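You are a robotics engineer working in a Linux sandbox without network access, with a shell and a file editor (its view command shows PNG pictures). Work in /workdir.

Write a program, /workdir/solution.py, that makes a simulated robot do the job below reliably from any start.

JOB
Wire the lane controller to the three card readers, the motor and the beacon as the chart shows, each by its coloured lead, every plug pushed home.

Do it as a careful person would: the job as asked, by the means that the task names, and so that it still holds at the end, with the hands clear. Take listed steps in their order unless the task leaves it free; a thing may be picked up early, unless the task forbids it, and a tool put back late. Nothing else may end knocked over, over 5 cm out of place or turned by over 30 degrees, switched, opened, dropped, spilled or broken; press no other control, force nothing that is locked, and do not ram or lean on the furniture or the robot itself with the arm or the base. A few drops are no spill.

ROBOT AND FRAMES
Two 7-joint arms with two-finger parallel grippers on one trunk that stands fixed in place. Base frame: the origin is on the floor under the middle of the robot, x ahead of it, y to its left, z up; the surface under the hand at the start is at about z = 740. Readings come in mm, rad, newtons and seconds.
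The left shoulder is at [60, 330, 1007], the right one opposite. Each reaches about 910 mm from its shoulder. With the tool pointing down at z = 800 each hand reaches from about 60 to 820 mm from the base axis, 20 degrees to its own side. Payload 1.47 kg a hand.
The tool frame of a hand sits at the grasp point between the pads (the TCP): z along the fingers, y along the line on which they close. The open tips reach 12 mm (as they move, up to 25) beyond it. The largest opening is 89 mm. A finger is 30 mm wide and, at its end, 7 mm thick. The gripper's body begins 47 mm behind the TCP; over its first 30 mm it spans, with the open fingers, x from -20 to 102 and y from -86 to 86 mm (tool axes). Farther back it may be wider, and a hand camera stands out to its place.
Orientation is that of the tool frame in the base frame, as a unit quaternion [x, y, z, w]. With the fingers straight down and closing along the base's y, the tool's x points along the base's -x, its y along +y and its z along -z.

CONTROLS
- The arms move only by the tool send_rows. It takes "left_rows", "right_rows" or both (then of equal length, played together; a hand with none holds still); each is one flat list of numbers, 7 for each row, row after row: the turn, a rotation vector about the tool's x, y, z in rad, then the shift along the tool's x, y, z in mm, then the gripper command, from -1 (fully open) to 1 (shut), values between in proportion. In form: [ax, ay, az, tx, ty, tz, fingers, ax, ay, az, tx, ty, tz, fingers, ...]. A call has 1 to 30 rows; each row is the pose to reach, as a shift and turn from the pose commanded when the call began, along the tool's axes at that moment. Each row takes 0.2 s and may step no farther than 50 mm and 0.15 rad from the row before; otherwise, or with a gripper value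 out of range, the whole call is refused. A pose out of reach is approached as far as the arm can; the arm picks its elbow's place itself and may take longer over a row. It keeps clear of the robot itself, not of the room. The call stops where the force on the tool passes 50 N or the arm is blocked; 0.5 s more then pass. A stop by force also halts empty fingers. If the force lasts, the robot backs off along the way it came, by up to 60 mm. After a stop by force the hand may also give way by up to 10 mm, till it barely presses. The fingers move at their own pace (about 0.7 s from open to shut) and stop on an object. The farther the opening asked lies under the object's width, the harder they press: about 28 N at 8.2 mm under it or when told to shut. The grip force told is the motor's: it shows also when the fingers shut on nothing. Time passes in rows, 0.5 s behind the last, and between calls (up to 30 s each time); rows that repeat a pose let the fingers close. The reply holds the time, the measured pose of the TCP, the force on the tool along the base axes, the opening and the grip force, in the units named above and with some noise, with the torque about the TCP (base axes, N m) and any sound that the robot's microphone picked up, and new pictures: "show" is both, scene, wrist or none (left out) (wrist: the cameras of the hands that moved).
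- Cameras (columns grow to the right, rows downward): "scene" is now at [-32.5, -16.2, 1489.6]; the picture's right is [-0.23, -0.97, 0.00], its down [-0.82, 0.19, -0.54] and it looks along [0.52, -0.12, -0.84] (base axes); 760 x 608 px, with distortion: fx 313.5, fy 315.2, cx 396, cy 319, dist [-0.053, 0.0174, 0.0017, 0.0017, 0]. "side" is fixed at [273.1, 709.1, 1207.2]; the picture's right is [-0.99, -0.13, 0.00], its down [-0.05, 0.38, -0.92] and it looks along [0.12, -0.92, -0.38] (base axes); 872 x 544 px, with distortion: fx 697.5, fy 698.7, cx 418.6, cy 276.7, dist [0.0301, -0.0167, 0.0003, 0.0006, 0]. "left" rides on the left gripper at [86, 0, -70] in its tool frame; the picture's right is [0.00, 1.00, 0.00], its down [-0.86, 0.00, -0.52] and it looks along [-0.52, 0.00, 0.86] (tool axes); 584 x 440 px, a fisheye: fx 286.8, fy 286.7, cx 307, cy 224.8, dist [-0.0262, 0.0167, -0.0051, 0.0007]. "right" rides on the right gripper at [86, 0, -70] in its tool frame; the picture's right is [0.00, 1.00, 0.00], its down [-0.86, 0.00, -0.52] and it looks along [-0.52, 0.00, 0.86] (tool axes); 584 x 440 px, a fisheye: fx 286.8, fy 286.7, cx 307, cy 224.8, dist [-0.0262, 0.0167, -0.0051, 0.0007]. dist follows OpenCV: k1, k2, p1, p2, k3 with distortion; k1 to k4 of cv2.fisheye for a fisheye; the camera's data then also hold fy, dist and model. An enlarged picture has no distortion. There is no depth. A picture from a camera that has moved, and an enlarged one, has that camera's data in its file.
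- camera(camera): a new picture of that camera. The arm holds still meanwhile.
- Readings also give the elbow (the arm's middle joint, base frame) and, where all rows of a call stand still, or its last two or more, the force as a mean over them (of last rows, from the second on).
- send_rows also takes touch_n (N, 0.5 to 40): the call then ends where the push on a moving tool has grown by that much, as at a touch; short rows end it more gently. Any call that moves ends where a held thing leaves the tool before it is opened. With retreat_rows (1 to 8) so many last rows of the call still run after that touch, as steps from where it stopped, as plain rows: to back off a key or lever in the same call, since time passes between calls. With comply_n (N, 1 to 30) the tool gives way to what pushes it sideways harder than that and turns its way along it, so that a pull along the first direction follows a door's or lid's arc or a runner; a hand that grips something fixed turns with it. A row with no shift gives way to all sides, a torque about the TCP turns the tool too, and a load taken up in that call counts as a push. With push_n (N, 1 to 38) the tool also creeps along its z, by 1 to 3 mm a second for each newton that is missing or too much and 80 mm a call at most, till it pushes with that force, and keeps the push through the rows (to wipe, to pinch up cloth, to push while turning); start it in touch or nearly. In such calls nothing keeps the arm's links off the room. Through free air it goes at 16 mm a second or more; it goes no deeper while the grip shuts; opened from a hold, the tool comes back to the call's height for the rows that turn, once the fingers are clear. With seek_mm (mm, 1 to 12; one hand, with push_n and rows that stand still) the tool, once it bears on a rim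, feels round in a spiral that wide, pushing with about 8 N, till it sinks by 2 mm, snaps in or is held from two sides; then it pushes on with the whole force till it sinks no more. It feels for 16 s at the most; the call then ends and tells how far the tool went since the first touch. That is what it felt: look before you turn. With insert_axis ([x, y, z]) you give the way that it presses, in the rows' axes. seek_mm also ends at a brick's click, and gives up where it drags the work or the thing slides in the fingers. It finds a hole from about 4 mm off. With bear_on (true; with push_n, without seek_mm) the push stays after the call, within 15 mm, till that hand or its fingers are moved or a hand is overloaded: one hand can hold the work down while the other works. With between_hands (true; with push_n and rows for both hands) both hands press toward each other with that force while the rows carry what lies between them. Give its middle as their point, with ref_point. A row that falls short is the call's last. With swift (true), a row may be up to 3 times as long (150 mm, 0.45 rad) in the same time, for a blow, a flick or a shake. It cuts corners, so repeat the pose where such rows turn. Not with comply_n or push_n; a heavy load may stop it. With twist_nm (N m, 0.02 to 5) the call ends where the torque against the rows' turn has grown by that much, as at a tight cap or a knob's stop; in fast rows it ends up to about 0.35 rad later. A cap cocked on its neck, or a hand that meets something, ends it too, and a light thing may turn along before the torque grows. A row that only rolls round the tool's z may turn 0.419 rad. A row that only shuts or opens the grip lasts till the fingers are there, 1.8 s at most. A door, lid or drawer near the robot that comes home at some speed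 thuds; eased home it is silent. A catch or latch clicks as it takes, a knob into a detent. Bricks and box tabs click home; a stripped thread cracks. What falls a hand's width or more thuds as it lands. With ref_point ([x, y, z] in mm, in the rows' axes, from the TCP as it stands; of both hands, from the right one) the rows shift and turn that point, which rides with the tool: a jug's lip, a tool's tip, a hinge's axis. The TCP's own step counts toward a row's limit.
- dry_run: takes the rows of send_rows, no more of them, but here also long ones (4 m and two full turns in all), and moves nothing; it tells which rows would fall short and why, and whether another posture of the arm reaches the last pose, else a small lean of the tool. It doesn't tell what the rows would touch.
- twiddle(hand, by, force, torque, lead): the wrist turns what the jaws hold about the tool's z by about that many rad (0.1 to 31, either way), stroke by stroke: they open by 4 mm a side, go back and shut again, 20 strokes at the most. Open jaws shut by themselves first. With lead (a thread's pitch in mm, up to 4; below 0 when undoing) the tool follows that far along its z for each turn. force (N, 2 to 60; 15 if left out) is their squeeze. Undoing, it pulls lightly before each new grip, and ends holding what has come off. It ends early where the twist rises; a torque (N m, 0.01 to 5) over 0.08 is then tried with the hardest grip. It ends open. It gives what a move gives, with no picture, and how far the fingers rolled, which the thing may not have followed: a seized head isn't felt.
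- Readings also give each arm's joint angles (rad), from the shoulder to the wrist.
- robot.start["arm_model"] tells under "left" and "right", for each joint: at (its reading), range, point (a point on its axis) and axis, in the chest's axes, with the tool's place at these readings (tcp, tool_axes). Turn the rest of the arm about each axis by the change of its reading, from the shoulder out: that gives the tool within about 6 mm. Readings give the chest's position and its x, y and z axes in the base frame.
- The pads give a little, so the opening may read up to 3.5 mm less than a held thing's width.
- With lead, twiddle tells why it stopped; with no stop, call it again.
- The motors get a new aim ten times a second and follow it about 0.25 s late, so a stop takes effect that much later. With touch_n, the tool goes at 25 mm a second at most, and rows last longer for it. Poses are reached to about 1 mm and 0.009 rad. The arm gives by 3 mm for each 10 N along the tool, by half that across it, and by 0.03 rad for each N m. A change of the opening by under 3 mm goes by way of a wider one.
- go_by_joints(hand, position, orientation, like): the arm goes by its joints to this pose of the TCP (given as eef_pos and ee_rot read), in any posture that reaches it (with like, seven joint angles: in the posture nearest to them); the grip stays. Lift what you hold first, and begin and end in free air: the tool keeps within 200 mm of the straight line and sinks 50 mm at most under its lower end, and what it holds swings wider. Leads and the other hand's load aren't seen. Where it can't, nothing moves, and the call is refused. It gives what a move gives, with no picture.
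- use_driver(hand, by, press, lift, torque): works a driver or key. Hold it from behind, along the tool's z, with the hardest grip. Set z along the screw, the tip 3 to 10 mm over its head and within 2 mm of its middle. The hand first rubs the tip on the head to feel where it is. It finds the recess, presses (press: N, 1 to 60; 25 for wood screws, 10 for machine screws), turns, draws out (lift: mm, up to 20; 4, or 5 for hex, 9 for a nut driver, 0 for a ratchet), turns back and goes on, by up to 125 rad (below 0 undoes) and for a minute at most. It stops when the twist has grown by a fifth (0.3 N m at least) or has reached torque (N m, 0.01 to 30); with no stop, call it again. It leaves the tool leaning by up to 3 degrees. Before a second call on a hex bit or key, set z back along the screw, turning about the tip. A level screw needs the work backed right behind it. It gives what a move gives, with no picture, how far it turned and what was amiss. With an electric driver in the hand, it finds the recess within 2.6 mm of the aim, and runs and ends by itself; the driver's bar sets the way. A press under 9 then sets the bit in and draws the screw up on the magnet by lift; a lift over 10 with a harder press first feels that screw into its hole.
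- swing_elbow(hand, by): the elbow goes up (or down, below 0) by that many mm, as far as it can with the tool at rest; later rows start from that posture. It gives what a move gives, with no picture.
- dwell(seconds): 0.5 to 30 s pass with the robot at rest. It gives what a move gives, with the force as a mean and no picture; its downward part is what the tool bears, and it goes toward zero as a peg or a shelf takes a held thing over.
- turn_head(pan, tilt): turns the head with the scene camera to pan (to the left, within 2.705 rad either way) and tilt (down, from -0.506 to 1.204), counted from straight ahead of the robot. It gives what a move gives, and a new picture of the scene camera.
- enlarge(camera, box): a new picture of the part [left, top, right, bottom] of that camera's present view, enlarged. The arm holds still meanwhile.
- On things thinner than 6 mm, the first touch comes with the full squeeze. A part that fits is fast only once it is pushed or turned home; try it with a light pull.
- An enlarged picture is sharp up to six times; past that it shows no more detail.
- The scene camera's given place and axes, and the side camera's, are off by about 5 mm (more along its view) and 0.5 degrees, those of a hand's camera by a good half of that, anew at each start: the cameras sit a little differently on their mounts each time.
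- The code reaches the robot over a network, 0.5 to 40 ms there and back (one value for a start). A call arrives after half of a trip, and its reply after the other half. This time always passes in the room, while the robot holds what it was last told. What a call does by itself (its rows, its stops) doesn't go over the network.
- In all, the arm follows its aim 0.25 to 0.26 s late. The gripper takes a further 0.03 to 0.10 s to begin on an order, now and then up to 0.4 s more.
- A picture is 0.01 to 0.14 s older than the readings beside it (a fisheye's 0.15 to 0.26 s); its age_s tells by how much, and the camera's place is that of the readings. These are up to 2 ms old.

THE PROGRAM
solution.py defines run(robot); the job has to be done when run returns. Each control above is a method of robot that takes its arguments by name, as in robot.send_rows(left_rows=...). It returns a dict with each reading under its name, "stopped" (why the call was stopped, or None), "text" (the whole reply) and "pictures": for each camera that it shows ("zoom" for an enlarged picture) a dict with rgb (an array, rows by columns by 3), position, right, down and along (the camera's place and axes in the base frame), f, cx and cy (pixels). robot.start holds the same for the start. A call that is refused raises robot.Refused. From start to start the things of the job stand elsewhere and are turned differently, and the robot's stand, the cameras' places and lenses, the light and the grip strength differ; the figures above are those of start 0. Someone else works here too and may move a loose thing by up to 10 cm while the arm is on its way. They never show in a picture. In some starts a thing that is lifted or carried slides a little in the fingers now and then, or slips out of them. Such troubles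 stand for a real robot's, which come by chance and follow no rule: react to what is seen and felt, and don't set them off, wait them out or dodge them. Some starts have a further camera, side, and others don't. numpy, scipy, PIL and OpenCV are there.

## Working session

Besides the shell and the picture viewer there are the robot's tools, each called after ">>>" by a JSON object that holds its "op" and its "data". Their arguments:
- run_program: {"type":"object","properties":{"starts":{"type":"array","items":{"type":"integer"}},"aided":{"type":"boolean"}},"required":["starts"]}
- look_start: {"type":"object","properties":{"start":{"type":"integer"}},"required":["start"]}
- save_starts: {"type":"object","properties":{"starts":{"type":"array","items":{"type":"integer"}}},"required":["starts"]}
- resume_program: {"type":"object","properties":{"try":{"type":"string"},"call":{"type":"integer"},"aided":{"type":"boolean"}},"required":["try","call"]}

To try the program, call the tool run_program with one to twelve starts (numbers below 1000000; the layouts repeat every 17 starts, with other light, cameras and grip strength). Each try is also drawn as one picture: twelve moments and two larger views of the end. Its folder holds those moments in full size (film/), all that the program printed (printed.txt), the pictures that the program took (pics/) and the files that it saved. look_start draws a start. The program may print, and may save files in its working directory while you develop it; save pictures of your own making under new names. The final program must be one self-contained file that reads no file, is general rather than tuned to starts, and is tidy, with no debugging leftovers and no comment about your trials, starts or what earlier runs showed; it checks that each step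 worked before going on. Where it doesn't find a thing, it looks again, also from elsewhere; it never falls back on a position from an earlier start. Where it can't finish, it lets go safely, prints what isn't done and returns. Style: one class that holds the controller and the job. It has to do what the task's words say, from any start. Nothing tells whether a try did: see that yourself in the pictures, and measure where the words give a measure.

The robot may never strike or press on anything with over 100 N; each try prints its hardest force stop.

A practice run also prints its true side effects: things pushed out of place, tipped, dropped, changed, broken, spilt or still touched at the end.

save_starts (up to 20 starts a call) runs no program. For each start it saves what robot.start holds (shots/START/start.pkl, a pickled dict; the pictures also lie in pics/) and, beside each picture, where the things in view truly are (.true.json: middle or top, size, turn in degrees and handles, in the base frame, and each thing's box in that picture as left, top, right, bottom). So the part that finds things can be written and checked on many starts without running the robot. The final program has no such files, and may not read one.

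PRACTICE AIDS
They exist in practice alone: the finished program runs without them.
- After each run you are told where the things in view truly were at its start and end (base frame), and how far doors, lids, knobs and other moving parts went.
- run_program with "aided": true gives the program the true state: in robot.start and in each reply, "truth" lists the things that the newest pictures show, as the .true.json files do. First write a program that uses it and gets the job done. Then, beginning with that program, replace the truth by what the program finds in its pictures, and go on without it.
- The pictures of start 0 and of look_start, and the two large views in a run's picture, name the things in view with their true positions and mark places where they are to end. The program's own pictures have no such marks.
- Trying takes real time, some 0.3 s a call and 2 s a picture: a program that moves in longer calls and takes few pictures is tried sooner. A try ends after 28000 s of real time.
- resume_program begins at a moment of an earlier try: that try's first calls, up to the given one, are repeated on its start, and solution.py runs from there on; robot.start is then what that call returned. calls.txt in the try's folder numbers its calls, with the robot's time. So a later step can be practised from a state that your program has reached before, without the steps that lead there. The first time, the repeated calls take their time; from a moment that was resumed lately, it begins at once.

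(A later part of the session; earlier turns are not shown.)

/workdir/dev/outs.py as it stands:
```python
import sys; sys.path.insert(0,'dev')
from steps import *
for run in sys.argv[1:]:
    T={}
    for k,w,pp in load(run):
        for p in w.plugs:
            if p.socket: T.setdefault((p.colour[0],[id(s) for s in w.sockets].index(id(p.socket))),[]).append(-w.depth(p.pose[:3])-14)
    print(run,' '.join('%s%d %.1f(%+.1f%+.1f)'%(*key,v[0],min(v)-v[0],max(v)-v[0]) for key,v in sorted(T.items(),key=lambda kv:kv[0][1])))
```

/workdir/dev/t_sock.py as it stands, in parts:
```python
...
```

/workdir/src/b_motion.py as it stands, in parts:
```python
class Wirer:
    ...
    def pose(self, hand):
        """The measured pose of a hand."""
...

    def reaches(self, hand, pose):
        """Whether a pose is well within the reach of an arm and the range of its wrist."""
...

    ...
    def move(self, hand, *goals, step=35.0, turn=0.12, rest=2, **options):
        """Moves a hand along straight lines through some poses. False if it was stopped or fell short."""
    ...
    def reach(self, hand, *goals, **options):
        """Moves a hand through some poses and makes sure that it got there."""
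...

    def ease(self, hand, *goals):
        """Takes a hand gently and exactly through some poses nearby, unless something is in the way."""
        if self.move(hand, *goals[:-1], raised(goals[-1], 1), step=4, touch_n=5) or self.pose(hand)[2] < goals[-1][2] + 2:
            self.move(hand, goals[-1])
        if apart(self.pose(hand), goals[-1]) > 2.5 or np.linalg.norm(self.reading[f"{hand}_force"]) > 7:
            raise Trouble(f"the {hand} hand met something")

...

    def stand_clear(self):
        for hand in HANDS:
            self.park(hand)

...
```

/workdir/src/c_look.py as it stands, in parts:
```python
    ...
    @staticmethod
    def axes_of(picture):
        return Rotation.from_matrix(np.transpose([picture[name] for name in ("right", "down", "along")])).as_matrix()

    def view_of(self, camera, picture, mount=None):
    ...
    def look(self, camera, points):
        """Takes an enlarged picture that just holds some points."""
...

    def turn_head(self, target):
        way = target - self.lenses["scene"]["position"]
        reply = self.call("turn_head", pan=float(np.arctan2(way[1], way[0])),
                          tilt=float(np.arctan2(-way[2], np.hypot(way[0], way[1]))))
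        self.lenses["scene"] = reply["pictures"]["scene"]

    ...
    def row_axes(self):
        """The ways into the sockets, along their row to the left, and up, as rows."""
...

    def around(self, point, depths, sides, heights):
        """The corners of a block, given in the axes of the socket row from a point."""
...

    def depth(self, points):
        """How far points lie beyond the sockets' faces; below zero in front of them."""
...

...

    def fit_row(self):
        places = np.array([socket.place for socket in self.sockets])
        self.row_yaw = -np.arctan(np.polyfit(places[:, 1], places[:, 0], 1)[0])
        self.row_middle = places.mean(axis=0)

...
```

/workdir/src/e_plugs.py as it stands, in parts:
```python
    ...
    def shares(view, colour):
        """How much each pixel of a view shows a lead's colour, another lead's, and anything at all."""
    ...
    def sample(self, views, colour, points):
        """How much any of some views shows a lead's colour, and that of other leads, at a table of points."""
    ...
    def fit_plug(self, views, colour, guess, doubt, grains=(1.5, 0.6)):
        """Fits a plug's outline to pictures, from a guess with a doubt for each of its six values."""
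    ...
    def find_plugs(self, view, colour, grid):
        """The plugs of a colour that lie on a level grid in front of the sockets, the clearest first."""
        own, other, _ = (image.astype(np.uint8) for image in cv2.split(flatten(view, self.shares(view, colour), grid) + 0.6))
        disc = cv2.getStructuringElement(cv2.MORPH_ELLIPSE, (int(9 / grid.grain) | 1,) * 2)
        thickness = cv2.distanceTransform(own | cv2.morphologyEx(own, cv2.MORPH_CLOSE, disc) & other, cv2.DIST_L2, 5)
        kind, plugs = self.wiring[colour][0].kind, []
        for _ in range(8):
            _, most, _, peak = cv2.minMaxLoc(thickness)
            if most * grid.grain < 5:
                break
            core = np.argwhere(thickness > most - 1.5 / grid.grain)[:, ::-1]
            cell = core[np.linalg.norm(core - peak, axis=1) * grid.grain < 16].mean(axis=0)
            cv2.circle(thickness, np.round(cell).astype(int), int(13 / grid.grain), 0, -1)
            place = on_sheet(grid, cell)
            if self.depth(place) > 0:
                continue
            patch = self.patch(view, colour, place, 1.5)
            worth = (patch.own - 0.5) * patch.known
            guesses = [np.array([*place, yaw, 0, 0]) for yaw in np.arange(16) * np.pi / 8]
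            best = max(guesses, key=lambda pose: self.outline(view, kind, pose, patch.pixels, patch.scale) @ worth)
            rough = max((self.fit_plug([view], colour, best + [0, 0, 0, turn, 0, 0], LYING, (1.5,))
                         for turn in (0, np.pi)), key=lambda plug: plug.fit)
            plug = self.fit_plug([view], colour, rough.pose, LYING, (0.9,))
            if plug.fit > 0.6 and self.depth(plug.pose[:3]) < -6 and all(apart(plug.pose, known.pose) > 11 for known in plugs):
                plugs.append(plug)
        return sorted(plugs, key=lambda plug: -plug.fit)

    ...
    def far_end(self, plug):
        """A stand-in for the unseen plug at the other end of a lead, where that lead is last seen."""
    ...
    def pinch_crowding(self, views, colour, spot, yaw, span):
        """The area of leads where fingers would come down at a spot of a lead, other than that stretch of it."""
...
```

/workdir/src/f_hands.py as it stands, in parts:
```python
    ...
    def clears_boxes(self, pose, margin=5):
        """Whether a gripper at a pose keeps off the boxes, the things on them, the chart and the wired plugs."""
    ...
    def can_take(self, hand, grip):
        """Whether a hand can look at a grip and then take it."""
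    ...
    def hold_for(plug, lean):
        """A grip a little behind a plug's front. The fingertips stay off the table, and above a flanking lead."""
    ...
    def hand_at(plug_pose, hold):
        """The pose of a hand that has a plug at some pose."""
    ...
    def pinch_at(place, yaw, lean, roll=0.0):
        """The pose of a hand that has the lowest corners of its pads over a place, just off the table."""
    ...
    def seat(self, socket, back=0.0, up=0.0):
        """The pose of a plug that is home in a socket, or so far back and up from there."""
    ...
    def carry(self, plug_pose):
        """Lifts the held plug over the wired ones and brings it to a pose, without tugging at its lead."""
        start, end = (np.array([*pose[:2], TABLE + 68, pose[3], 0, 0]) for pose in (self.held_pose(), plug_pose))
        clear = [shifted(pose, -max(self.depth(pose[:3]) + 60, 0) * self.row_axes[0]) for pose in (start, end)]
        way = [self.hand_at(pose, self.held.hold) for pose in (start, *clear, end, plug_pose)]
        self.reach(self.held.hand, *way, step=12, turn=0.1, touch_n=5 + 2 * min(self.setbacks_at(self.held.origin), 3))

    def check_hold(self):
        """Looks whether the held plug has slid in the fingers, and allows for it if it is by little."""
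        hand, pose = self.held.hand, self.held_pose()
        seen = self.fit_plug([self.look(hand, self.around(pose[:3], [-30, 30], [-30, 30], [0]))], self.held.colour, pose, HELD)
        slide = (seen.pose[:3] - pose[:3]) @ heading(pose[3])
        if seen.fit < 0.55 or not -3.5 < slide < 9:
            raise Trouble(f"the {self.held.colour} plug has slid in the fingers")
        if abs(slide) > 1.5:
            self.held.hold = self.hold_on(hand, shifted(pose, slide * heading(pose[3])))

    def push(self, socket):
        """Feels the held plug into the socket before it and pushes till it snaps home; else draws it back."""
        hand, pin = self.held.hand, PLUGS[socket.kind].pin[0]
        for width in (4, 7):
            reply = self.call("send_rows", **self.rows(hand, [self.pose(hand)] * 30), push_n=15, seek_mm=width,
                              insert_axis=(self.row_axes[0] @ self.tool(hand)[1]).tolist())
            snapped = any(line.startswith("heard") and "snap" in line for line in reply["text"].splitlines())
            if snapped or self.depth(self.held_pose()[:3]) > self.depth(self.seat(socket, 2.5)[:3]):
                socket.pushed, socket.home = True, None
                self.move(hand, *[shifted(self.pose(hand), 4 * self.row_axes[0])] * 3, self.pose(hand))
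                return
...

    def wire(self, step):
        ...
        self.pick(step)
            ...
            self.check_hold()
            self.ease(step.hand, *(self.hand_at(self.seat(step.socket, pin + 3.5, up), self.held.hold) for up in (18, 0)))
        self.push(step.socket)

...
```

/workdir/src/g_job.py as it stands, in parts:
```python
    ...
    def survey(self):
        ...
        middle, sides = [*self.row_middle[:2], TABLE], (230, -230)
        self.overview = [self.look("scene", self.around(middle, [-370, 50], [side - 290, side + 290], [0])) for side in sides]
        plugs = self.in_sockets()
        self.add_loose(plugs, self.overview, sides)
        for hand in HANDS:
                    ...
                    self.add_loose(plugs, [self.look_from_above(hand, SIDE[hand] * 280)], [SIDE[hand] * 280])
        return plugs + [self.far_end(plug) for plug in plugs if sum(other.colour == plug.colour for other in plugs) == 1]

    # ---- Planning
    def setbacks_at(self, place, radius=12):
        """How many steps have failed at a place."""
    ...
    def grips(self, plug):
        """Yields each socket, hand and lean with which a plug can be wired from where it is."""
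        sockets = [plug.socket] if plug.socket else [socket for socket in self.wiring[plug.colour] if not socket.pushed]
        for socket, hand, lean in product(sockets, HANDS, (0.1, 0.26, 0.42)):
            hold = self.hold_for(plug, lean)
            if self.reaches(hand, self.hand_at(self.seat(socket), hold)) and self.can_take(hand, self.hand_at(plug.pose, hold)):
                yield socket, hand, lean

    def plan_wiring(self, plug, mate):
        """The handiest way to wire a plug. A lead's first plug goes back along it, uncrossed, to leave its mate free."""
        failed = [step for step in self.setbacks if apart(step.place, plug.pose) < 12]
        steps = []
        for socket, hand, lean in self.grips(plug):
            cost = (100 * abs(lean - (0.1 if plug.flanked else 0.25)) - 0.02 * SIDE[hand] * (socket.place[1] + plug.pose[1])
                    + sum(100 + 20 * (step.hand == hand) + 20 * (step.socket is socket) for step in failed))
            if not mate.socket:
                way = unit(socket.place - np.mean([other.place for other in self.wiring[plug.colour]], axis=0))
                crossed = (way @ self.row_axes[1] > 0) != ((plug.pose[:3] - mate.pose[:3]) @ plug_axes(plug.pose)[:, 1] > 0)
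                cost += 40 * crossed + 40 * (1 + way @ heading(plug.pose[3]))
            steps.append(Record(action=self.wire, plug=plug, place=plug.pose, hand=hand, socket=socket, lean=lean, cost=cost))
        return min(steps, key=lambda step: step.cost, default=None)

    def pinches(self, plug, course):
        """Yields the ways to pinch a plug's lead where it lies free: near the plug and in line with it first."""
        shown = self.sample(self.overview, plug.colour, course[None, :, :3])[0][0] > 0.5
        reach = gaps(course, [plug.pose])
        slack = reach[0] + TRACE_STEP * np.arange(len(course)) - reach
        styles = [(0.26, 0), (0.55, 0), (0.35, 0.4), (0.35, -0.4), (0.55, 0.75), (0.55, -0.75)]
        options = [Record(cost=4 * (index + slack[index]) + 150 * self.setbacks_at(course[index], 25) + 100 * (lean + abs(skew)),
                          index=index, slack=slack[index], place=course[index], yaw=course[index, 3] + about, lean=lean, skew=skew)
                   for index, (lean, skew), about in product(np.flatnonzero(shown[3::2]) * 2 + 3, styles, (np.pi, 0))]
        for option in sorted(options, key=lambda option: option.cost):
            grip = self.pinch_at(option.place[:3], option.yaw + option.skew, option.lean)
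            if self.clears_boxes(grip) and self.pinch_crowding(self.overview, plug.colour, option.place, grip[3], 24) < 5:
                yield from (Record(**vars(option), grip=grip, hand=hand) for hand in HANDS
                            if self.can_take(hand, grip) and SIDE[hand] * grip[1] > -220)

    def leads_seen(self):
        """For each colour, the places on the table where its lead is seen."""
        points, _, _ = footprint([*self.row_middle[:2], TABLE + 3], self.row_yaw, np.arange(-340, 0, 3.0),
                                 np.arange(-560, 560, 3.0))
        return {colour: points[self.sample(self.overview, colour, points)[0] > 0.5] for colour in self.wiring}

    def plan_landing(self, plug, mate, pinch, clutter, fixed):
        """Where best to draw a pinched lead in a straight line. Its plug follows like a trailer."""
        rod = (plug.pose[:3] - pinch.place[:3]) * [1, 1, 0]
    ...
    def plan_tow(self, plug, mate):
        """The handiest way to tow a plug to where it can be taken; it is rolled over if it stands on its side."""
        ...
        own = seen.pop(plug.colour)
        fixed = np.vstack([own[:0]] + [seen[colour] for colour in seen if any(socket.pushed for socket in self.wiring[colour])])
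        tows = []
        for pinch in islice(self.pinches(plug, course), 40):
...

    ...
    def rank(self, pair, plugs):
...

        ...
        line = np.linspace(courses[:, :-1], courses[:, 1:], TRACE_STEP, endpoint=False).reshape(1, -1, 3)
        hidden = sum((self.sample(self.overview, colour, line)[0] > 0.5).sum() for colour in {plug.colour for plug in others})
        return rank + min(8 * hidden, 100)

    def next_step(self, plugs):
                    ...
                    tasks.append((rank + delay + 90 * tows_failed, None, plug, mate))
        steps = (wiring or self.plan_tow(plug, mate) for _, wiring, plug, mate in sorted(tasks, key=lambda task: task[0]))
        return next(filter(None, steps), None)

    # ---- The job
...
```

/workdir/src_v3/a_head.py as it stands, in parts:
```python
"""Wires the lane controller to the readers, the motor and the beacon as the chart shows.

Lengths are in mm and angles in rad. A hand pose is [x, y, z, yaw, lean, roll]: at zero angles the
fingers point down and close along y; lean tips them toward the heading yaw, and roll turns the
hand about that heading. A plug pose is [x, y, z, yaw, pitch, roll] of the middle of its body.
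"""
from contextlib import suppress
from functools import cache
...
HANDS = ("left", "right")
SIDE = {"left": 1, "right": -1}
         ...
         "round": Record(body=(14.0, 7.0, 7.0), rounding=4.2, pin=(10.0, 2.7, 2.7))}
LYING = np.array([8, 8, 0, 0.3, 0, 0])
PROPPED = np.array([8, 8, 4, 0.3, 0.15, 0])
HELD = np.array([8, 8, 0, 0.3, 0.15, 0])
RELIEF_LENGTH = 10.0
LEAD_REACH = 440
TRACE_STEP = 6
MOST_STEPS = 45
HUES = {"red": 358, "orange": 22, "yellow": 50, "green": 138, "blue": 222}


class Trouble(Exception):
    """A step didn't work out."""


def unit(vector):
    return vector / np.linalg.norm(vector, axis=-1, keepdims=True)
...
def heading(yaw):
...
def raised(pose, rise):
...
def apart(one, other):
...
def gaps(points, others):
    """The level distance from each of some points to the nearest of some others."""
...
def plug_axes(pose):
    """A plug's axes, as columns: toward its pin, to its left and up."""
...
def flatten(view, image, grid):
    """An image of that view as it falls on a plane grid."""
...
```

```bash
cd /workdir && python3 - <<'EOF'
def sub(p,old,new):
    s=open(p).read(); assert s.count(old)==1,(p,old); open(p,'w').write(s.replace(old,new))
p='src/a_head.py'
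sub(p,'''as the chart shows.

Lengths''','''as the chart shows.

The robot measures the sockets, reads the chart, and then goes step by step: it looks over the
table, wires the handiest plug or tows one by its lead to where it can be taken, and looks again,
till every plug is seen to be home.

Lengths''')
sub(p,'''LYING = np.array([8, 8, 0, 0.3, 0, 0])
PROPPED = np.array([8, 8, 4, 0.3, 0.15, 0])
HELD = np.array([8, 8, 0, 0.3, 0.15, 0])
RELIEF_LENGTH = 10.0
LEAD_REACH = 440
TRACE_STEP = 6
MOST_STEPS = 45
HUES = {"red": 358, "orange": 22, "yellow": 50, "green": 138, "blue": 222}
''','''RELIEF_LENGTH = 10.0
LEAD_REACH = 440
HUES = {"red": 358, "orange": 22, "yellow": 50, "green": 138, "blue": 222}

# How far each value of a plug's pose may be off a first guess, by the way that the plug is borne.
LYING = np.array([8, 8, 0, 0.3, 0, 0])
PROPPED = np.array([8, 8, 4, 0.3, 0.15, 0])
HELD = np.array([8, 8, 0, 0.3, 0.15, 0])

TRACE_STEP = 6
MOST_STEPS = 45
''')
p='src/b_motion.py'
sub(p,'''        if self.move(hand, *goals[:-1], raised(goals[-1], 1), step=4, touch_n=5) or self.pose(hand)[2] < goals[-1][2] + 2:
            self.move(hand, goals[-1])
        if apart(self.pose(hand), goals[-1]) > 2.5 or''','''        *way, goal = goals
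        if self.move(hand, *way, raised(goal, 1), step=4, touch_n=5) or self.pose(hand)[2] < goal[2] + 2:
            self.move(hand, goal)
        if apart(self.pose(hand), goal) > 2.5 or''')
sub(p,'''    def stand_clear(self):
''','''    def stand_clear(self):
        """Parks both hands."""
''')
p='src/c_look.py'
sub(p,'''    def axes_of(picture):
''','''    def axes_of(picture):
        """A camera's axes, as columns: right, down and along its view."""
''')
sub(p,'''    def turn_head(self, target):
''','''    def turn_head(self, target):
        """Turns the scene camera toward a point."""
''')
sub(p,'''    def fit_row(self):
''','''    def fit_row(self):
        """Notes the middle of the socket row and the way that it faces."""
''')
p='src/e_plugs.py'
sub(p,'''        own, other, _ = (image.astype(np.uint8) for image in cv2.split(flatten(view, self.shares(view, colour), grid) + 0.6))
''','''        own, other, _ = cv2.split((flatten(view, self.shares(view, colour), grid) > 0.4).astype(np.uint8))
''')
sub(p,'''            if plug.fit > 0.6 and self.depth(plug.pose[:3]) < -6 and all(apart(plug.pose, known.pose) > 11 for known in plugs):
''','''            new = all(apart(plug.pose, known.pose) > 11 for known in plugs)
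            if new and plug.fit > 0.6 and self.depth(plug.pose[:3]) < -6:
''')
p='src/f_hands.py'
sub(p,'''        seen = self.fit_plug([self.look(hand, self.around(pose[:3], [-30, 30], [-30, 30], [0]))], self.held.colour, pose, HELD)
''','''        view = self.look(hand, self.around(pose[:3], [-30, 30], [-30, 30], [0]))
        seen = self.fit_plug([view], self.held.colour, pose, HELD)
''')
sub(p,'''            self.ease(step.hand, *(self.hand_at(self.seat(step.socket, pin + 3.5, up), self.held.hold) for up in (18, 0)))
''','''            way = [self.seat(step.socket, pin + 3.5, up) for up in (18, 0)]
            self.ease(step.hand, *(self.hand_at(pose, self.held.hold) for pose in way))
''')
sub(p,'''        self.reach(self.held.hand, *way, step=12, turn=0.1, touch_n=5 + 2 * min(self.setbacks_at(self.held.origin), 3))
''','''        tug = 5 + 2 * min(self.setbacks_at(self.held.origin), 3)
        self.reach(self.held.hand, *way, step=12, turn=0.1, touch_n=tug)
''')
sub(p,'''        """Feels the held plug into the socket before it and pushes till it snaps home; else draws it back."""''',
 '''        """Feels the held plug into the socket before it till it snaps, and presses it home; else draws it back."""''')
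p='src/g_job.py'
sub(p,'''        self.overview = [self.look("scene", self.around(middle, [-370, 50], [side - 290, side + 290], [0])) for side in sides]
''','''        self.overview = [self.look("scene", self.around(middle, [-370, 50], [side - 290, side + 290], [0]))
                         for side in sides]
''')
sub(p,'''        return plugs + [self.far_end(plug) for plug in plugs if sum(other.colour == plug.colour for other in plugs) == 1]
''','''        found = [plug.colour for plug in plugs]
        return plugs + [self.far_end(plug) for plug in plugs if found.count(plug.colour) == 1]
''')
sub(p,'''        sockets = [plug.socket] if plug.socket else [socket for socket in self.wiring[plug.colour] if not socket.pushed]
        for socket, hand, lean in product(sockets, HANDS, (0.1, 0.26, 0.42)):
            hold = self.hold_for(plug, lean)
            if self.reaches(hand, self.hand_at(self.seat(socket), hold)) and self.can_take(hand, self.hand_at(plug.pose, hold)):
''','''        empty = [socket for socket in self.wiring[plug.colour] if not socket.pushed]
        for socket, hand, lean in product([plug.socket] if plug.socket else empty, HANDS, (0.1, 0.26, 0.42)):
            start, end = (self.hand_at(pose, self.hold_for(plug, lean)) for pose in (plug.pose, self.seat(socket)))
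            if self.reaches(hand, end) and self.can_take(hand, start):
''')
s=open(p).read()
sub(p,s[s.index("    def plan_wiring("):s.index("    def leads_seen(")],'''    def plan_wiring(self, plug, mate):
        """The handiest way to wire a plug. A lead's first plug goes back along it, uncrossed, to spare its mate."""
        failed = [step for step in self.setbacks if apart(step.place, plug.pose) < 12]
        left_of_mate = (plug.pose[:3] - mate.pose[:3]) @ plug_axes(plug.pose)[:, 1] > 0
        steps = []
        for socket, hand, lean in self.grips(plug):
            cost = (100 * abs(lean - (0.1 if plug.flanked else 0.25))
                    - 0.02 * SIDE[hand] * (socket.place[1] + plug.pose[1])
                    + sum(100 + 20 * (step.hand == hand) + 20 * (step.socket is socket) for step in failed))
            if not mate.socket:
                way = unit(socket.place - np.mean([other.place for other in self.wiring[plug.colour]], axis=0))
                crossed = (way @ self.row_axes[1] > 0) != left_of_mate
                cost += 40 * crossed + 40 * (1 + way @ heading(plug.pose[3]))
            steps.append(Record(action=self.wire, plug=plug, place=plug.pose, hand=hand, socket=socket, lean=lean,
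                                cost=cost))
        return min(steps, key=lambda step: step.cost, default=None)

    def pinches(self, plug, course):
        """Yields the ways to pinch a plug's lead where it lies free: near the plug and in line with it first."""
        shown = self.sample(self.overview, plug.colour, course[None, :, :3])[0][0] > 0.5
        distances = gaps(course, [plug.pose])
        slacks = distances[0] + TRACE_STEP * np.arange(len(course)) - distances
        styles = [(0.26, 0), (0.55, 0), (0.35, 0.4), (0.35, -0.4), (0.55, 0.75), (0.55, -0.75)]
        options = []
        for index, (lean, skew), about in product(np.flatnonzero(shown[3::2]) * 2 + 3, styles, (np.pi, 0)):
            place = course[index]
            cost = 4 * (index + slacks[index]) + 150 * self.setbacks_at(place, 25) + 100 * (lean + abs(skew))
            options.append(Record(cost=cost, index=index, slack=slacks[index], place=place, yaw=place[3] + about,
                                  lean=lean, skew=skew))
        for option in sorted(options, key=lambda option: option.cost):
            grip = self.pinch_at(option.place[:3], option.yaw + option.skew, option.lean)
            if (self.clears_boxes(grip)
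                    and self.pinch_crowding(self.overview, plug.colour, option.place, grip[3], 24) < 5):
                yield from (Record(**vars(option), grip=grip, hand=hand) for hand in HANDS
                            if self.can_take(hand, grip) and SIDE[hand] * grip[1] > -220)

''')
sub(p,'''        fixed = np.vstack([own[:0]] + [seen[colour] for colour in seen if any(socket.pushed for socket in self.wiring[colour])])
''','''        begun = [colour for colour in seen if any(socket.pushed for socket in self.wiring[colour])]
        fixed = np.vstack([np.empty((0, 3))] + [seen[colour] for colour in begun])
''')
sub(p,'''        hidden = sum((self.sample(self.overview, colour, line)[0] > 0.5).sum() for colour in {plug.colour for plug in others})
''','''        loose = {plug.colour for plug in others}
        hidden = sum((self.sample(self.overview, colour, line)[0] > 0.5).sum() for colour in loose)
''')
sub(p,'''        steps = (wiring or self.plan_tow(plug, mate) for _, wiring, plug, mate in sorted(tasks, key=lambda task: task[0]))
        return next(filter(None, steps), None)
''','''        tasks.sort(key=lambda task: task[0])
        return next(filter(None, (wiring or self.plan_tow(plug, mate) for _, wiring, plug, mate in tasks)), None)
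''')
EOF
./build.sh z_final; awk 'length>120{print FILENAME":"FNR": "length}' src/[a-g]_*.py; ./build.sh; python3 dev/t_plan.py 016_start9:0,6,12 016_start10:0,9,14 016_start0:0,4,8
```

```text
016_start9 0 34 10 5.1 2.7 ('yellow', 'left', 0.1, 35)
016_start9 6 130 10 3.3 1.5 ('orange', 'right', 0.26, -6)
016_start9 12 213 9 3.8 0.6 ('red', 'right', 0.1, -11)
016_start10 0 38 10 4.8 2.5 ('orange', 'right', 0.26, 1)
016_start10 9 165 10 3.1 1.4 ('yellow', 'left', 0.1, -7)
016_start10 14 247 10 4.2 1.5 ('blue', 'left', 'tow', 228)
016_start0 0 30 10 6.0 2.5 ('orange', 'right', 0.26, -1)
016_start0 4 107 9 4.8 1.4 ('red', 'right', 0.26, -11)
016_start0 8 173 9 6.2 1.0 ('blue', 'right', 0.1, -2)
```

>>> {"op": "run_program", "data": {"starts": [1003,1004,1005,1006,1007,1008,1009,1010,1011]}}

```text
start 1003: the program ran to its end; ended at 135 s after 78 calls; force stops 0; side effects: none; picture: runs/022_start1003/film.png
truly, at the start (base frame, mm): yellow lead middle [485.0, 57.0, 743.0]; yellow plug middle [472.0, -81.0, 747.0], turned -177.0 degrees; yellow plug middle [512.0, -79.0, 747.0], turned -177.0 degrees; green lead middle [318.0, -9.0, 747.0]; green plug middle [281.0, -141.0, 747.0], turned 172.0 degrees; green plug middle [320.0, -147.0, 747.0], turned 172.0 degrees; blue lead middle [317.0, 145.0, 743.0]; blue plug middle [359.0, -6.0, 747.0], turned -157.0 degrees; blue plug middle [396.0, 10.0, 747.0], turned -157.0 degrees; red lead middle [338.0, -366.0, 743.0]; red plug middle [328.0, -229.0, 747.0], turned -4.0 degrees; red plug middle [368.0, -232.0, 747.0], turned -4.0 degrees; orange lead middle [397.0, -296.0, 743.0]; orange plug middle [420.0, -158.0, 747.0], turned -37.0 degrees; orange plug middle [452.0, -182.0, 747.0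], turned -37.0 degrees
truly, at the end (base frame, mm): yellow lead middle [485.0, 57.0, 743.0]; yellow plug middle [472.0, -81.0, 747.0], turned -177.0 degrees; yellow plug middle [512.0, -79.0, 747.0], turned -177.0 degrees; green lead middle [318.0, -9.0, 747.0]; green plug middle [281.0, -141.0, 747.0], turned 172.0 degrees; green plug middle [320.0, -147.0, 747.0], turned 172.0 degrees; blue lead middle [317.0, 145.0, 743.0]; blue plug middle [359.0, -6.0, 747.0], turned -157.0 degrees; blue plug middle [396.0, 10.0, 747.0], turned -157.0 degrees; red lead middle [338.0, -366.0, 743.0]; red plug middle [328.0, -229.0, 747.0], turned -4.0 degrees; red plug middle [368.0, -232.0, 747.0], turned -4.0 degrees; orange lead middle [397.0, -296.0, 743.0]; orange plug middle [420.0, -158.0, 747.0], turned -37.0 degrees; orange plug middle [452.0, -182.0, 747.0], turned -37.0 degrees
Stopped: the hands' cameras didn't see every socket.
Not done: these leads aren't wired: red, orange, yellow, green, blue.
steps 0 tows 0 setbacks 0 leant 0 refused 0

start 1004: the program ran to its end; ended at 599 s after 303 calls; force stops 0; side effects: none; picture: runs/022_start1004/film.png
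truly, at the start (base frame, mm): yellow lead middle [666.0, 214.0, 743.0]; yellow plug middle [644.0, 76.0, 747.0], turned 176.0 degrees; yellow plug middle [674.0, 79.0, 747.0], turned 180.0 degrees; green lead middle [492.0, 24.0, 743.0]; green plug middle [456.0, -95.0, 747.0], turned 147.0 degrees; green plug middle [490.0, -116.0, 747.0], turned 147.0 degrees; blue lead middle [590.0, 236.0, 743.0]; blue plug middle [520.0, 96.0, 747.0], turned 161.0 degrees; blue plug middle [558.0, 83.0, 747.0], turned 161.0 degrees; red lead middle [583.0, -204.0, 743.0]; red plug middle [594.0, -67.0, 747.0], turned -13.0 degrees; red plug middle [631.0, -77.0, 747.0], turned -15.0 degrees; orange lead middle [613.0, -321.0, 743.0]; orange plug middle [651.0, -189.0, 747.0], turned -17.0 degrees; orange plug middle [675.0, -202.0, 747.0], turned -28.0 degrees
truly, at the end (base frame, mm): yellow lead middle [585.0, 111.0, 760.0]; yellow plug middle [702.0, 200.0, 780.0], turned -90.0 degrees; yellow plug middle [702.0, 22.0, 780.0], turned -90.0 degrees; green lead middle [572.0, 31.0, 759.0]; green plug middle [702.0, -24.0, 780.0], turned -90.0 degrees; green plug middle [702.0, 120.0, 780.0], turned -90.0 degrees; blue lead middle [580.0, 107.0, 758.0]; blue plug middle [702.0, -69.0, 780.0], turned -91.0 degrees; blue plug middle [702.0, 280.0, 780.0], turned -89.0 degrees; red lead middle [592.0, -254.0, 759.0]; red plug middle [701.0, -116.0, 780.0], turned -90.0 degrees; red plug middle [701.0, -400.0, 781.0], turned -91.0 degrees; orange lead middle [597.0, -262.0, 758.0]; orange plug middle [700.0, -280.0, 780.0], turned -88.0 degrees; orange plug middle [701.0, -162.0, 780.0], turned -89.0 degrees
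Not done: these leads aren't wired: orange.
steps 12 tows 2 setbacks 0 leant 0 refused 0

start 1005: the program ran to its end; ended at 585 s after 304 calls; force stops 0; side effects: none; picture: runs/022_start1005/film.png
truly, at the start (base frame, mm): yellow lead middle [543.0, 330.0, 743.0]; yellow plug middle [560.0, 192.0, 747.0], turned -165.0 degrees; yellow plug middle [598.0, 203.0, 747.0], turned -165.0 degrees; green lead middle [374.0, 264.0, 744.0]; green plug middle [322.0, 140.0, 747.0], turned 176.0 degrees; green plug middle [363.0, 120.0, 747.0], turned 167.0 degrees; blue lead middle [399.0, 288.0, 745.0]; blue plug middle [420.0, 132.0, 747.0], turned -166.0 degrees; blue plug middle [458.0, 143.0, 747.0], turned -165.0 degrees; red lead middle [441.0, -117.0, 743.0]; red plug middle [387.0, 9.0, 747.0], turned 15.0 degrees; red plug middle [426.0, 20.0, 747.0], turned 15.0 degrees; orange lead middle [523.0, -95.0, 743.0]; orange plug middle [522.0, 42.0, 747.0], turned -8.0 degrees; orange plug middle [562.0, 37.0, 747.0], turned -8.0 degrees
truly, at the end (base frame, mm): yellow lead middle [494.0, 284.0, 756.0]; yellow plug middle [602.0, 350.0, 780.0], turned -90.0 degrees; yellow plug middle [602.0, 172.0, 780.0], turned -91.0 degrees; green lead middle [470.0, 203.0, 763.0]; green plug middle [602.0, 126.0, 781.0], turned -90.0 degrees; green plug middle [602.0, 270.0, 780.0], turned -89.0 degrees; blue lead middle [509.0, 259.0, 765.0]; blue plug middle [602.0, 80.0, 780.0], turned -91.0 degrees; blue plug middle [602.0, 430.0, 780.0], turned -89.0 degrees; red lead middle [498.0, -104.0, 766.0]; red plug middle [600.0, 34.0, 781.0], turned -90.0 degrees; red plug middle [601.0, -250.0, 780.0], turned -91.0 degrees; orange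 lead middle [487.0, -109.0, 759.0]; orange plug middle [600.0, -130.0, 780.0], turned -90.0 degrees; orange plug middle [601.0, -12.0, 780.0], turned -89.0 degrees
Done: every plug is home.
steps 12 tows 2 setbacks 0 leant 0 refused 3

start 1006: the program ran to its end; ended at 569 s after 286 calls; force stops 0; side effects: none; picture: runs/022_start1006/film.png
truly, at the start (base frame, mm): yellow lead middle [596.0, 38.0, 743.0]; yellow plug middle [600.0, -103.0, 747.0], turned -151.0 degrees; yellow plug middle [635.0, -84.0, 747.0], turned -151.0 degrees; green lead middle [452.0, 238.0, 743.0]; green plug middle [452.0, 98.0, 747.0], turned -172.0 degrees; green plug middle [491.0, 104.0, 747.0], turned -172.0 degrees; blue lead middle [552.0, 148.0, 743.0]; blue plug middle [527.0, -7.0, 747.0], turned 178.0 degrees; blue plug middle [567.0, -8.0, 747.0], turned 178.0 degrees; red lead middle [482.0, -255.0, 743.0]; red plug middle [490.0, -118.0, 747.0], turned -12.0 degrees; red plug middle [529.0, -126.0, 747.0], turned -12.0 degrees; orange lead middle [616.0, -335.0, 743.0]; orange plug middle [559.0, -210.0, 747.0], turned 16.0 degrees; orange plug middle [598.0, -199.0, 747.0], turned 16.0 degrees
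truly, at the end (base frame, mm): yellow lead middle [604.0, 114.0, 760.0]; yellow plug middle [702.0, 22.0, 781.0], turned -90.0 degrees; yellow plug middle [702.0, 200.0, 780.0], turned -88.0 degrees; green lead middle [570.0, 50.0, 760.0]; green plug middle [702.0, -24.0, 781.0], turned -90.0 degrees; green plug middle [702.0, 120.0, 780.0], turned -90.0 degrees; blue lead middle [604.0, 127.0, 759.0]; blue plug middle [702.0, -69.0, 780.0], turned -91.0 degrees; blue plug middle [702.0, 280.0, 780.0], turned -89.0 degrees; red lead middle [588.0, -257.0, 763.0]; red plug middle [701.0, -116.0, 781.0], turned -90.0 degrees; red plug middle [701.0, -400.0, 781.0], turned -90.0 degrees; orange lead middle [570.0, -230.0, 757.0]; orange plug middle [701.0, -162.0, 780.0], turned -88.0 degrees; orange plug middle [701.0, -280.0, 780.0], turned -90.0 degrees
Done: every plug is home.
steps 11 tows 0 setbacks 0 leant 0 refused 0

start 1007: the program ran to its end; ended at 709 s after 358 calls; force stops 0; side effects: none; picture: runs/022_start1007/film.png
truly, at the start (base frame, mm): yellow lead middle [582.0, 287.0, 743.0]; yellow plug middle [535.0, 164.0, 747.0], turned 154.0 degrees; yellow plug middle [571.0, 146.0, 747.0], turned 154.0 degrees; green lead middle [278.0, 52.0, 739.0]; green plug middle [326.0, -79.0, 747.0], turned -152.0 degrees; green plug middle [361.0, -60.0, 747.0], turned -152.0 degrees; blue lead middle [525.0, 130.0, 743.0]; blue plug middle [556.0, 17.0, 747.0], turned 154.0 degrees; blue plug middle [592.0, 0.0, 747.0], turned 154.0 degrees; red lead middle [517.0, -323.0, 743.0]; red plug middle [488.0, -189.0, 747.0], turned 4.0 degrees; red plug middle [528.0, -187.0, 747.0], turned 4.0 degrees; orange lead middle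 [425.0, -151.0, 743.0]; orange plug middle [411.0, -14.0, 747.0], turned -3.0 degrees; orange plug middle [451.0, -16.0, 747.0], turned -3.0 degrees
truly, at the end (base frame, mm): yellow lead middle [487.0, 160.0, 759.0]; yellow plug middle [602.0, 250.0, 780.0], turned -89.0 degrees; yellow plug middle [602.0, 72.0, 780.0], turned -91.0 degrees; green lead middle [470.0, 100.0, 759.0]; green plug middle [603.0, 26.0, 780.0], turned -90.0 degrees; green plug middle [602.0, 170.0, 780.0], turned -90.0 degrees; blue lead middle [504.0, 159.0, 761.0]; blue plug middle [602.0, 330.0, 780.0], turned -90.0 degrees; blue plug middle [602.0, -20.0, 780.0], turned -91.0 degrees; red lead middle [489.0, -208.0, 760.0]; red plug middle [601.0, -66.0, 780.0], turned -90.0 degrees; red plug middle [601.0, -350.0, 780.0], turned -90.0 degrees; orange lead middle [469.0, -174.0, 759.0]; orange plug middle [601.0, -112.0, 780.0], turned -90.0 degrees; orange plug middle [601.0, -230.0, 780.0], turned -90.0 degrees
Done: every plug is home.
steps 16 tows 5 setbacks 1 leant 0 refused 0

start 1008: the program ran to its end; ended at 560 s after 286 calls; force stops 0; side effects: none; picture: runs/022_start1008/film.png
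truly, at the start (base frame, mm): yellow lead middle [499.0, 94.0, 743.0]; yellow plug middle [539.0, -40.0, 747.0], turned -154.0 degrees; yellow plug middle [575.0, -21.0, 747.0], turned -156.0 degrees; green lead middle [309.0, 163.0, 743.0]; green plug middle [311.0, 24.0, 747.0], turned -171.0 degrees; green plug middle [351.0, 30.0, 747.0], turned -171.0 degrees; blue lead middle [456.0, 191.0, 744.0]; blue plug middle [397.0, 47.0, 747.0], turned 165.0 degrees; blue plug middle [433.0, 36.0, 747.0], turned 171.0 degrees; red lead middle [327.0, -243.0, 743.0]; red plug middle [324.0, -106.0, 747.0], turned -7.0 degrees; red plug middle [364.0, -111.0, 747.0], turned -7.0 degrees; orange lead middle [502.0, -398.0, 743.0]; orange plug middle [502.0, -261.0, 747.0], turned -8.0 degrees; orange plug middle [542.0, -267.0, 747.0], turned -8.0 degrees
truly, at the end (base frame, mm): yellow lead middle [492.0, 116.0, 758.0]; yellow plug middle [602.0, 200.0, 780.0], turned -89.0 degrees; yellow plug middle [602.0, 22.0, 780.0], turned -90.0 degrees; green lead middle [470.0, 51.0, 760.0]; green plug middle [602.0, -24.0, 781.0], turned -90.0 degrees; green plug middle [602.0, 120.0, 780.0], turned -90.0 degrees; blue lead middle [480.0, 106.0, 759.0]; blue plug middle [602.0, -70.0, 780.0], turned -91.0 degrees; blue plug middle [602.0, 280.0, 780.0], turned -90.0 degrees; red lead middle [488.0, -258.0, 763.0]; red plug middle [601.0, -116.0, 781.0], turned -90.0 degrees; red plug middle [601.0, -400.0, 780.0], turned -90.0 degrees; orange lead middle [469.0, -223.0, 758.0]; orange plug middle [601.0, -162.0, 781.0], turned -90.0 degrees; orange plug middle [601.0, -280.0, 781.0], turned -90.0 degrees
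Done: every plug is home.
steps 11 tows 1 setbacks 0 leant 0 refused 0

start 1009: the program ran to its end; ended at 585 s after 301 calls; force stops 0; side effects: none; picture: runs/022_start1009/film.png
truly, at the start (base frame, mm): yellow lead middle [685.0, 290.0, 751.0]; yellow plug middle [641.0, 162.0, 747.0], turned 163.0 degrees; yellow plug middle [680.0, 150.0, 747.0], turned 163.0 degrees; green lead middle [384.0, 303.0, 740.0]; green plug middle [431.0, 172.0, 747.0], turned -152.0 degrees; green plug middle [466.0, 190.0, 747.0], turned -152.0 degrees; blue lead middle [601.0, 261.0, 743.0]; blue plug middle [521.0, 127.0, 747.0], turned 157.0 degrees; blue plug middle [557.0, 111.0, 747.0], turned 157.0 degrees; red lead middle [502.0, -267.0, 743.0]; red plug middle [492.0, -130.0, 747.0], turned -4.0 degrees; red plug middle [532.0, -133.0, 747.0], turned -4.0 degrees; orange lead middle [584.0, -121.0, 743.0]; orange plug middle [592.0, 18.0, 747.0], turned -19.0 degrees; orange plug middle [630.0, 5.0, 747.0], turned -19.0 degrees
truly, at the end (base frame, mm): yellow lead middle [599.0, 230.0, 758.0]; yellow plug middle [702.0, 300.0, 780.0], turned -90.0 degrees; yellow plug middle [702.0, 123.0, 780.0], turned -92.0 degrees; green lead middle [570.0, 151.0, 761.0]; green plug middle [702.0, 76.0, 781.0], turned -90.0 degrees; green plug middle [702.0, 220.0, 780.0], turned -90.0 degrees; blue lead middle [600.0, 207.0, 762.0]; blue plug middle [702.0, 30.0, 781.0], turned -91.0 degrees; blue plug middle [702.0, 380.0, 780.0], turned -90.0 degrees; red lead middle [604.0, -177.0, 759.0]; red plug middle [700.0, -16.0, 780.0], turned -89.0 degrees; red plug middle [701.0, -300.0, 780.0], turned -90.0 degrees; orange lead middle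 [571.0, -127.0, 759.0]; orange plug middle [701.0, -62.0, 781.0], turned -90.0 degrees; orange plug middle [700.0, -179.0, 781.0], turned -91.0 degrees
Done: every plug is home.
steps 12 tows 2 setbacks 0 leant 0 refused 0

start 1010: the program ran to its end; ended at 534 s after 271 calls; force stops 0; side effects: none; picture: runs/022_start1010/film.png
truly, at the start (base frame, mm): yellow lead middle [466.0, 182.0, 743.0]; yellow plug middle [500.0, 45.0, 747.0], turned -144.0 degrees; yellow plug middle [532.0, 68.0, 747.0], turned -144.0 degrees; green lead middle [316.0, 181.0, 743.0]; green plug middle [327.0, 43.0, 747.0], turned -167.0 degrees; green plug middle [366.0, 52.0, 747.0], turned -167.0 degrees; blue lead middle [399.0, 280.0, 743.0]; blue plug middle [396.0, 124.0, 747.0], turned -174.0 degrees; blue plug middle [436.0, 128.0, 747.0], turned -174.0 degrees; red lead middle [459.0, -141.0, 743.0]; red plug middle [387.0, -24.0, 747.0], turned 21.0 degrees; red plug middle [424.0, -8.0, 747.0], turned 23.0 degrees; orange lead middle [423.0, -201.0, 745.0]; orange plug middle [483.0, -81.0, 747.0], turned -35.0 degrees; orange plug middle [516.0, -96.0, 747.0], turned -37.0 degrees
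truly, at the end (base frame, mm): yellow lead middle [478.0, 214.0, 764.0]; yellow plug middle [602.0, 122.0, 780.0], turned -90.0 degrees; yellow plug middle [602.0, 300.0, 780.0], turned -90.0 degrees; green lead middle [468.0, 152.0, 777.0]; green plug middle [602.0, 76.0, 781.0], turned -90.0 degrees; green plug middle [602.0, 220.0, 780.0], turned -90.0 degrees; blue lead middle [476.0, 207.0, 776.0]; blue plug middle [602.0, 31.0, 780.0], turned -92.0 degrees; blue plug middle [602.0, 380.0, 780.0], turned -89.0 degrees; red lead middle [505.0, -159.0, 765.0]; red plug middle [601.0, -16.0, 780.0], turned -90.0 degrees; red plug middle [601.0, -300.0, 780.0], turned -90.0 degrees; orange lead middle [513.0, -192.0, 756.0]; orange plug middle [600.0, -63.0, 780.0], turned -88.0 degrees; orange plug middle [600.0, -180.0, 780.0], turned -90.0 degrees
Done: every plug is home.
steps 10 tows 0 setbacks 0 leant 0 refused 0

start 1011: the program ran to its end; ended at 514 s after 261 calls; force stops 0; side effects: none; picture: runs/022_start1011/film.png
truly, at the start (base frame, mm): yellow lead middle [468.0, 156.0, 743.0]; yellow plug middle [447.0, 19.0, 747.0], turned 179.0 degrees; yellow plug middle [487.0, 18.0, 747.0], turned -179.0 degrees; green lead middle [308.0, 228.0, 743.0]; green plug middle [279.0, 92.0, 747.0], turned 176.0 degrees; green plug middle [319.0, 89.0, 747.0], turned 176.0 degrees; blue lead middle [503.0, 68.0, 743.0]; blue plug middle [441.0, -76.0, 747.0], turned 164.0 degrees; blue plug middle [480.0, -86.0, 747.0], turned 164.0 degrees; red lead middle [421.0, -305.0, 743.0]; red plug middle [396.0, -171.0, 747.0], turned 2.0 degrees; red plug middle [436.0, -169.0, 747.0], turned 2.0 degrees; orange lead middle [330.0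, -149.0, 743.0]; orange plug middle [356.0, -14.0, 747.0], turned -19.0 degrees; orange plug middle [394.0, -27.0, 747.0], turned -19.0 degrees
truly, at the end (base frame, mm): yellow lead middle [432.0, 174.0, 758.0]; yellow plug middle [552.0, 73.0, 780.0], turned -92.0 degrees; yellow plug middle [552.0, 250.0, 780.0], turned -90.0 degrees; green lead middle [419.0, 102.0, 763.0]; green plug middle [552.0, 26.0, 781.0], turned -90.0 degrees; green plug middle [552.0, 170.0, 780.0], turned -90.0 degrees; blue lead middle [475.0, 145.0, 768.0]; blue plug middle [552.0, -20.0, 780.0], turned -90.0 degrees; blue plug middle [552.0, 330.0, 780.0], turned -90.0 degrees; red lead middle [439.0, -208.0, 761.0]; red plug middle [550.0, -66.0, 781.0], turned -90.0 degrees; red plug middle [551.0, -350.0, 781.0], turned -90.0 degrees; orange lead middle [419.0, -174.0, 760.0]; orange plug middle [551.0, -112.0, 781.0], turned -90.0 degrees; orange plug middle [551.0, -230.0, 781.0], turned -90.0 degrees
Done: every plug is home.
steps 10 tows 0 setbacks 0 leant 0 refused 0
```

```bash
cd /workdir; cat runs/022_start1003/log.txt; grep -A1 'send_rows' runs/022_start1003/moves.txt | grep '^#' | cut -c1-70 | head -30; grep -c enlarge runs/022_start1003/calls.txt; tail -22 runs/022_start1004/log.txt | cut -c1-200; python3 dev/outs.py 022_start1004 022_start1006; python3 dev/t_sock.py 017_start17
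```

```text
Stopped: the hands' cameras didn't see every socket.
Not done: these leads aren't wired: red, orange, yellow, green, blue.
#9 t14.4 send_rows left 5 [383.7  96.8 862.8  17.   31.5  -0.3] [0.941
#11 t15.4 send_rows left 2 [360.3 114.1 904.1  16.9  31.6  -0.4] [0.96
#12 t18.8 go_by_joints left 0 [414.9  46.7 905.4 -42.8  28.6  -0.2] [-
#13 t20.6 send_rows left 5 [438.1  25.1 845.2 -43.3  28.7   0.2] [-0.0
#15 t21.8 send_rows left 3 [415.9  45.8 904.  -43.2  28.8   0.2] [-0.1
#16 t25.6 go_by_joints left 0 [360.9 -36.8 905.2  -5.9  48.6  -0.2] [-
#17 t27.3 send_rows left 6 [380.  -56.7 829.7  -5.8  48.7   0.5] [0.06
#19 t28.6 send_rows left 3 [359.9 -33.9 904.5  -5.9  48.7   0.4] [-0.1
#20 t31.1 go_by_joints left 0 [ 397.  -101.7  905.    20.1   28.6    0
#21 t32.8 send_rows left 6 [ 415.8 -123.3  838.3   19.6   28.8   -0.4]
#23 t34.1 send_rows left 3 [396.7 -98.7 905.4  19.6  28.6  -0.1] [1.37
#24 t37.3 go_by_joints left 0 [ 299.9  460.4 1019.9    0.    -0.2    0
#26 t40.7 send_rows right 5 [ 435.5 -224.7  848.2   42.6   28.6    0.1
#28 t41.9 send_rows right 3 [ 407.8 -234.1  902.9   42.5   28.6    0.1
#29 t46.1 go_by_joints right 0 [392.1 -91.3 904.8 -20.3  28.4   0.2] [
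#30 t47.8 send_rows right 6 [417.9 -74.8 838.3 -20.3  28.9   0. ] [1.2
#32 t50.3 send_rows right 3 [393.6 -91.1 907.  -20.2  28.9   0.1] [1.2
#33 t53.5 go_by_joints right 0 [ 300.  -459.8 1020.    -0.1    0.    -
#35 t58.1 send_rows left 4 [374.8  93.3 899.   17.   31.7  -0. ] [0.94
#37 t61.7 go_by_joints left 0 [412.7  63.  905.1 -43.   28.7  -0.2] [-
#38 t63.3 send_rows left 5 [435.5  45.6 877.3 -43.   28.4   0.2] [-0.2
#40 t64.4 send_rows left 2 [410.   64.4 907.  -42.9  28.6   0.3] [-0.1
#41 t68.2 go_by_joints left 0 [343.4 -29.7 905.2  -6.   48.6  -0.1] [-
#42 t69.7 send_rows left 5 [364.1 -54.  861.5  -5.4  49.    0.1] [-0.7
#44 t70.9 send_rows left 2 [345.5 -30.2 904.7  -5.4  49.    0.1] [-0.1
#45 t73.3 go_by_joints left 0 [ 394.  -105.8  905.3   20.    28.4   -0
#46 t74.8 send_rows left 5 [ 412.8 -127.4  870.7   19.9   28.6    0.3]
#48 t75.8 send_rows left 2 [ 393.2 -105.5  906.9   19.9   28.6    0.2]
#49 t79.0 go_by_joints left 0 [ 299.3  460.4 1019.7    0.1   -0.    -0
#51 t82.3 send_rows right 5 [ 437.9 -237.   878.1   42.9   28.8    0.1
21
#259 t504 WIRE green [ 490.  -115.4  747.   237.5    0.     0. ] fit 0.92 -> 2 left 0.26
   propped fit green [ 489.9 -114.9  748.1  237.3   -0.5    0. ] fit 0.91
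   #264 t512 inspected green [ 489.9 -114.9  747.   237.3    0.     0. ] fit 0.91
   #267 t518 lowered miss [-0.3 -0.5  1.4 -0.3 -0.2  0.1] [-0.1, 0.1, 0.1]
   #268 t519 took 16.1 asked 0 27.3
   held [ 0.5 -0.1 -0.   0.  -5.1  0. ] fit 0.66
   snap stopped in row 19  [': [7.0, -0.2, 1.1]']
   #275 t545 pushed [ 0.4 -0.2  0.9  0.1  2.1  0. ]
#281 t551 survey wired 1111011101
      . orange [ 700.5 -279.7  779.5    0.1    0.     0. ] fit 0.81 IN
      . green [456.1 -89.2 747.  250.1   0.    0. ] fit 0.92
#281 t551 WIRE green [456.1 -89.2 747.  250.1   0.    0. ] fit 0.92 -> 4 right 0.26
   propped fit green [456.7 -88.2 747.2 250.    1.5   0. ] fit 0.91
   #286 t560 inspected green [456.7 -88.2 747.  250.    0.    0. ] fit 0.91
   #289 t565 lowered miss [ 0.  -0.1  0.1  0.1 -0.2  0.1] [-0.2, -0.9, -0.1]
   #290 t567 took 15.8 asked 0 27.1
   held [ 0.6  0.1 -0.  -0.4 -2.8  0. ] fit 0.77
   snap stopped in row 30  ['h: [6.3, 0.0, 0.7]']
   #297 t592 pushed [0.1 0.2 0.8 0.1 1.8 0. ]
#303 t598 survey wired 1111111101
      . orange [ 700.3 -279.7  779.5    0.1    0.     0. ] fit 0.80 IN
Not done: these leads aren't wired: orange.
022_start1004 b0 -0.3(+0.0+0.5) y1 -1.7(+0.0+0.5) g2 -1.2(+0.0+0.2) y3 -1.4(+0.0+0.2) g4 -0.5(+0.0+0.0) b5 0.0(+0.0+0.4) r6 0.4(-0.0+0.1) o7 0.2(+0.0+0.5) o8 -0.6(+0.0+1.3) r9 -0.5(-0.0+0.1)
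022_start1006 b0 -0.6(+0.0+0.8) y1 -0.7(+0.0+0.7) g2 -0.1(+0.0+0.2) y3 -0.4(-0.4+0.0) g4 -0.1(+0.0+0.0) b5 0.3(+0.0+1.1) r6 1.0(+0.0+0.1) o7 0.7(+0.0+0.4) o8 0.1(+0.0+0.8) r9 -0.7(+0.0+0.3)
flat [585.39 235.5  780.  ] 1
flat [584.82 153.58 780.  ] 2
flat [584.25  71.84 780.  ] 1
flat [583.54 -28.51 780.  ] 1
flat [583.25 -75.48 780.  ] 1
flat [ 582.88 -122.5   780.  ] 1
round [ 582.51 -169.44  780.  ] 1
round [ 582.21 -216.37  780.  ] 2
round [ 581.38 -336.78  780.  ] 1
round [ 580.49 -459.08  780.  ] 1
left [('f', 250.0, 749.0), ('f', 157.0, 749.0), ('f', 65.0, 750.0)]
left [('f', 90.0, 730.0), ('f', 66.0, 794.0), ('f', -36.0, 732.0), ('f', -94.0, 733.0), ('f', -152.0, 734.0)]
left [('f', -24.0, 761.0), ('f', -75.0, 761.0), ('r', -88.0, 814.0), ('r', -97.0, 814.0), ('r', -106.0, 814.0), ('r', -115.0, 814.0), ('r', -124.0, 814.0), ('f', -126.0, 762.0), ('r', -177.0, 762.0)]
left [('f', -7.0, 741.0), ('f', -64.0, 741.0), ('f', -121.0, 742.0), ('r', -177.0, 742.0), ('f', -205.0, 811.0), ('r', -232.0, 743.0)]
right [('r', -146.0, 747.0), ('r', -200.0, 747.0), ('f', -205.0, 810.0), ('r', -336.0, 748.0), ('r', -474.0, 748.0)]
right [('r', -188.0, 759.0), ('r', -320.0, 759.0), ('r', -454.0, 760.0)]
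right [('f', -40.0, 731.0), ('f', -99.0, 731.0), ('r', -157.0, 732.0), ('r', -215.0, 732.0)]
right [('f', -16.0, 759.0), ('r', -34.0, 812.0), ('f', -67.0, 759.0), ('r', -70.0, 812.0), ('r', -79.0, 812.0), ('r', -88.0, 812.0), ('r', -97.0, 812.0), ('r', -106.0, 812.0), ('r', -116.0, 812.0), ('f', -118.0, 759.0), ('r', -169.0, 760.0), ('r', -170.0, 812.0), ('r', -179.0, 812.0), ('r', -188.0, 812.0), ('r', -197.0, 812.0), ('r', -206.0, 812.0), ('r', -220.0, 760.0)]
right [('f', 106.0, 737.0), ('f', -15.0, 738.0), ('f', -72.0, 738.0), ('f', -128.0, 738.0), ('r', -185.0, 739.0), ('r', -241.0, 739.0)]
```

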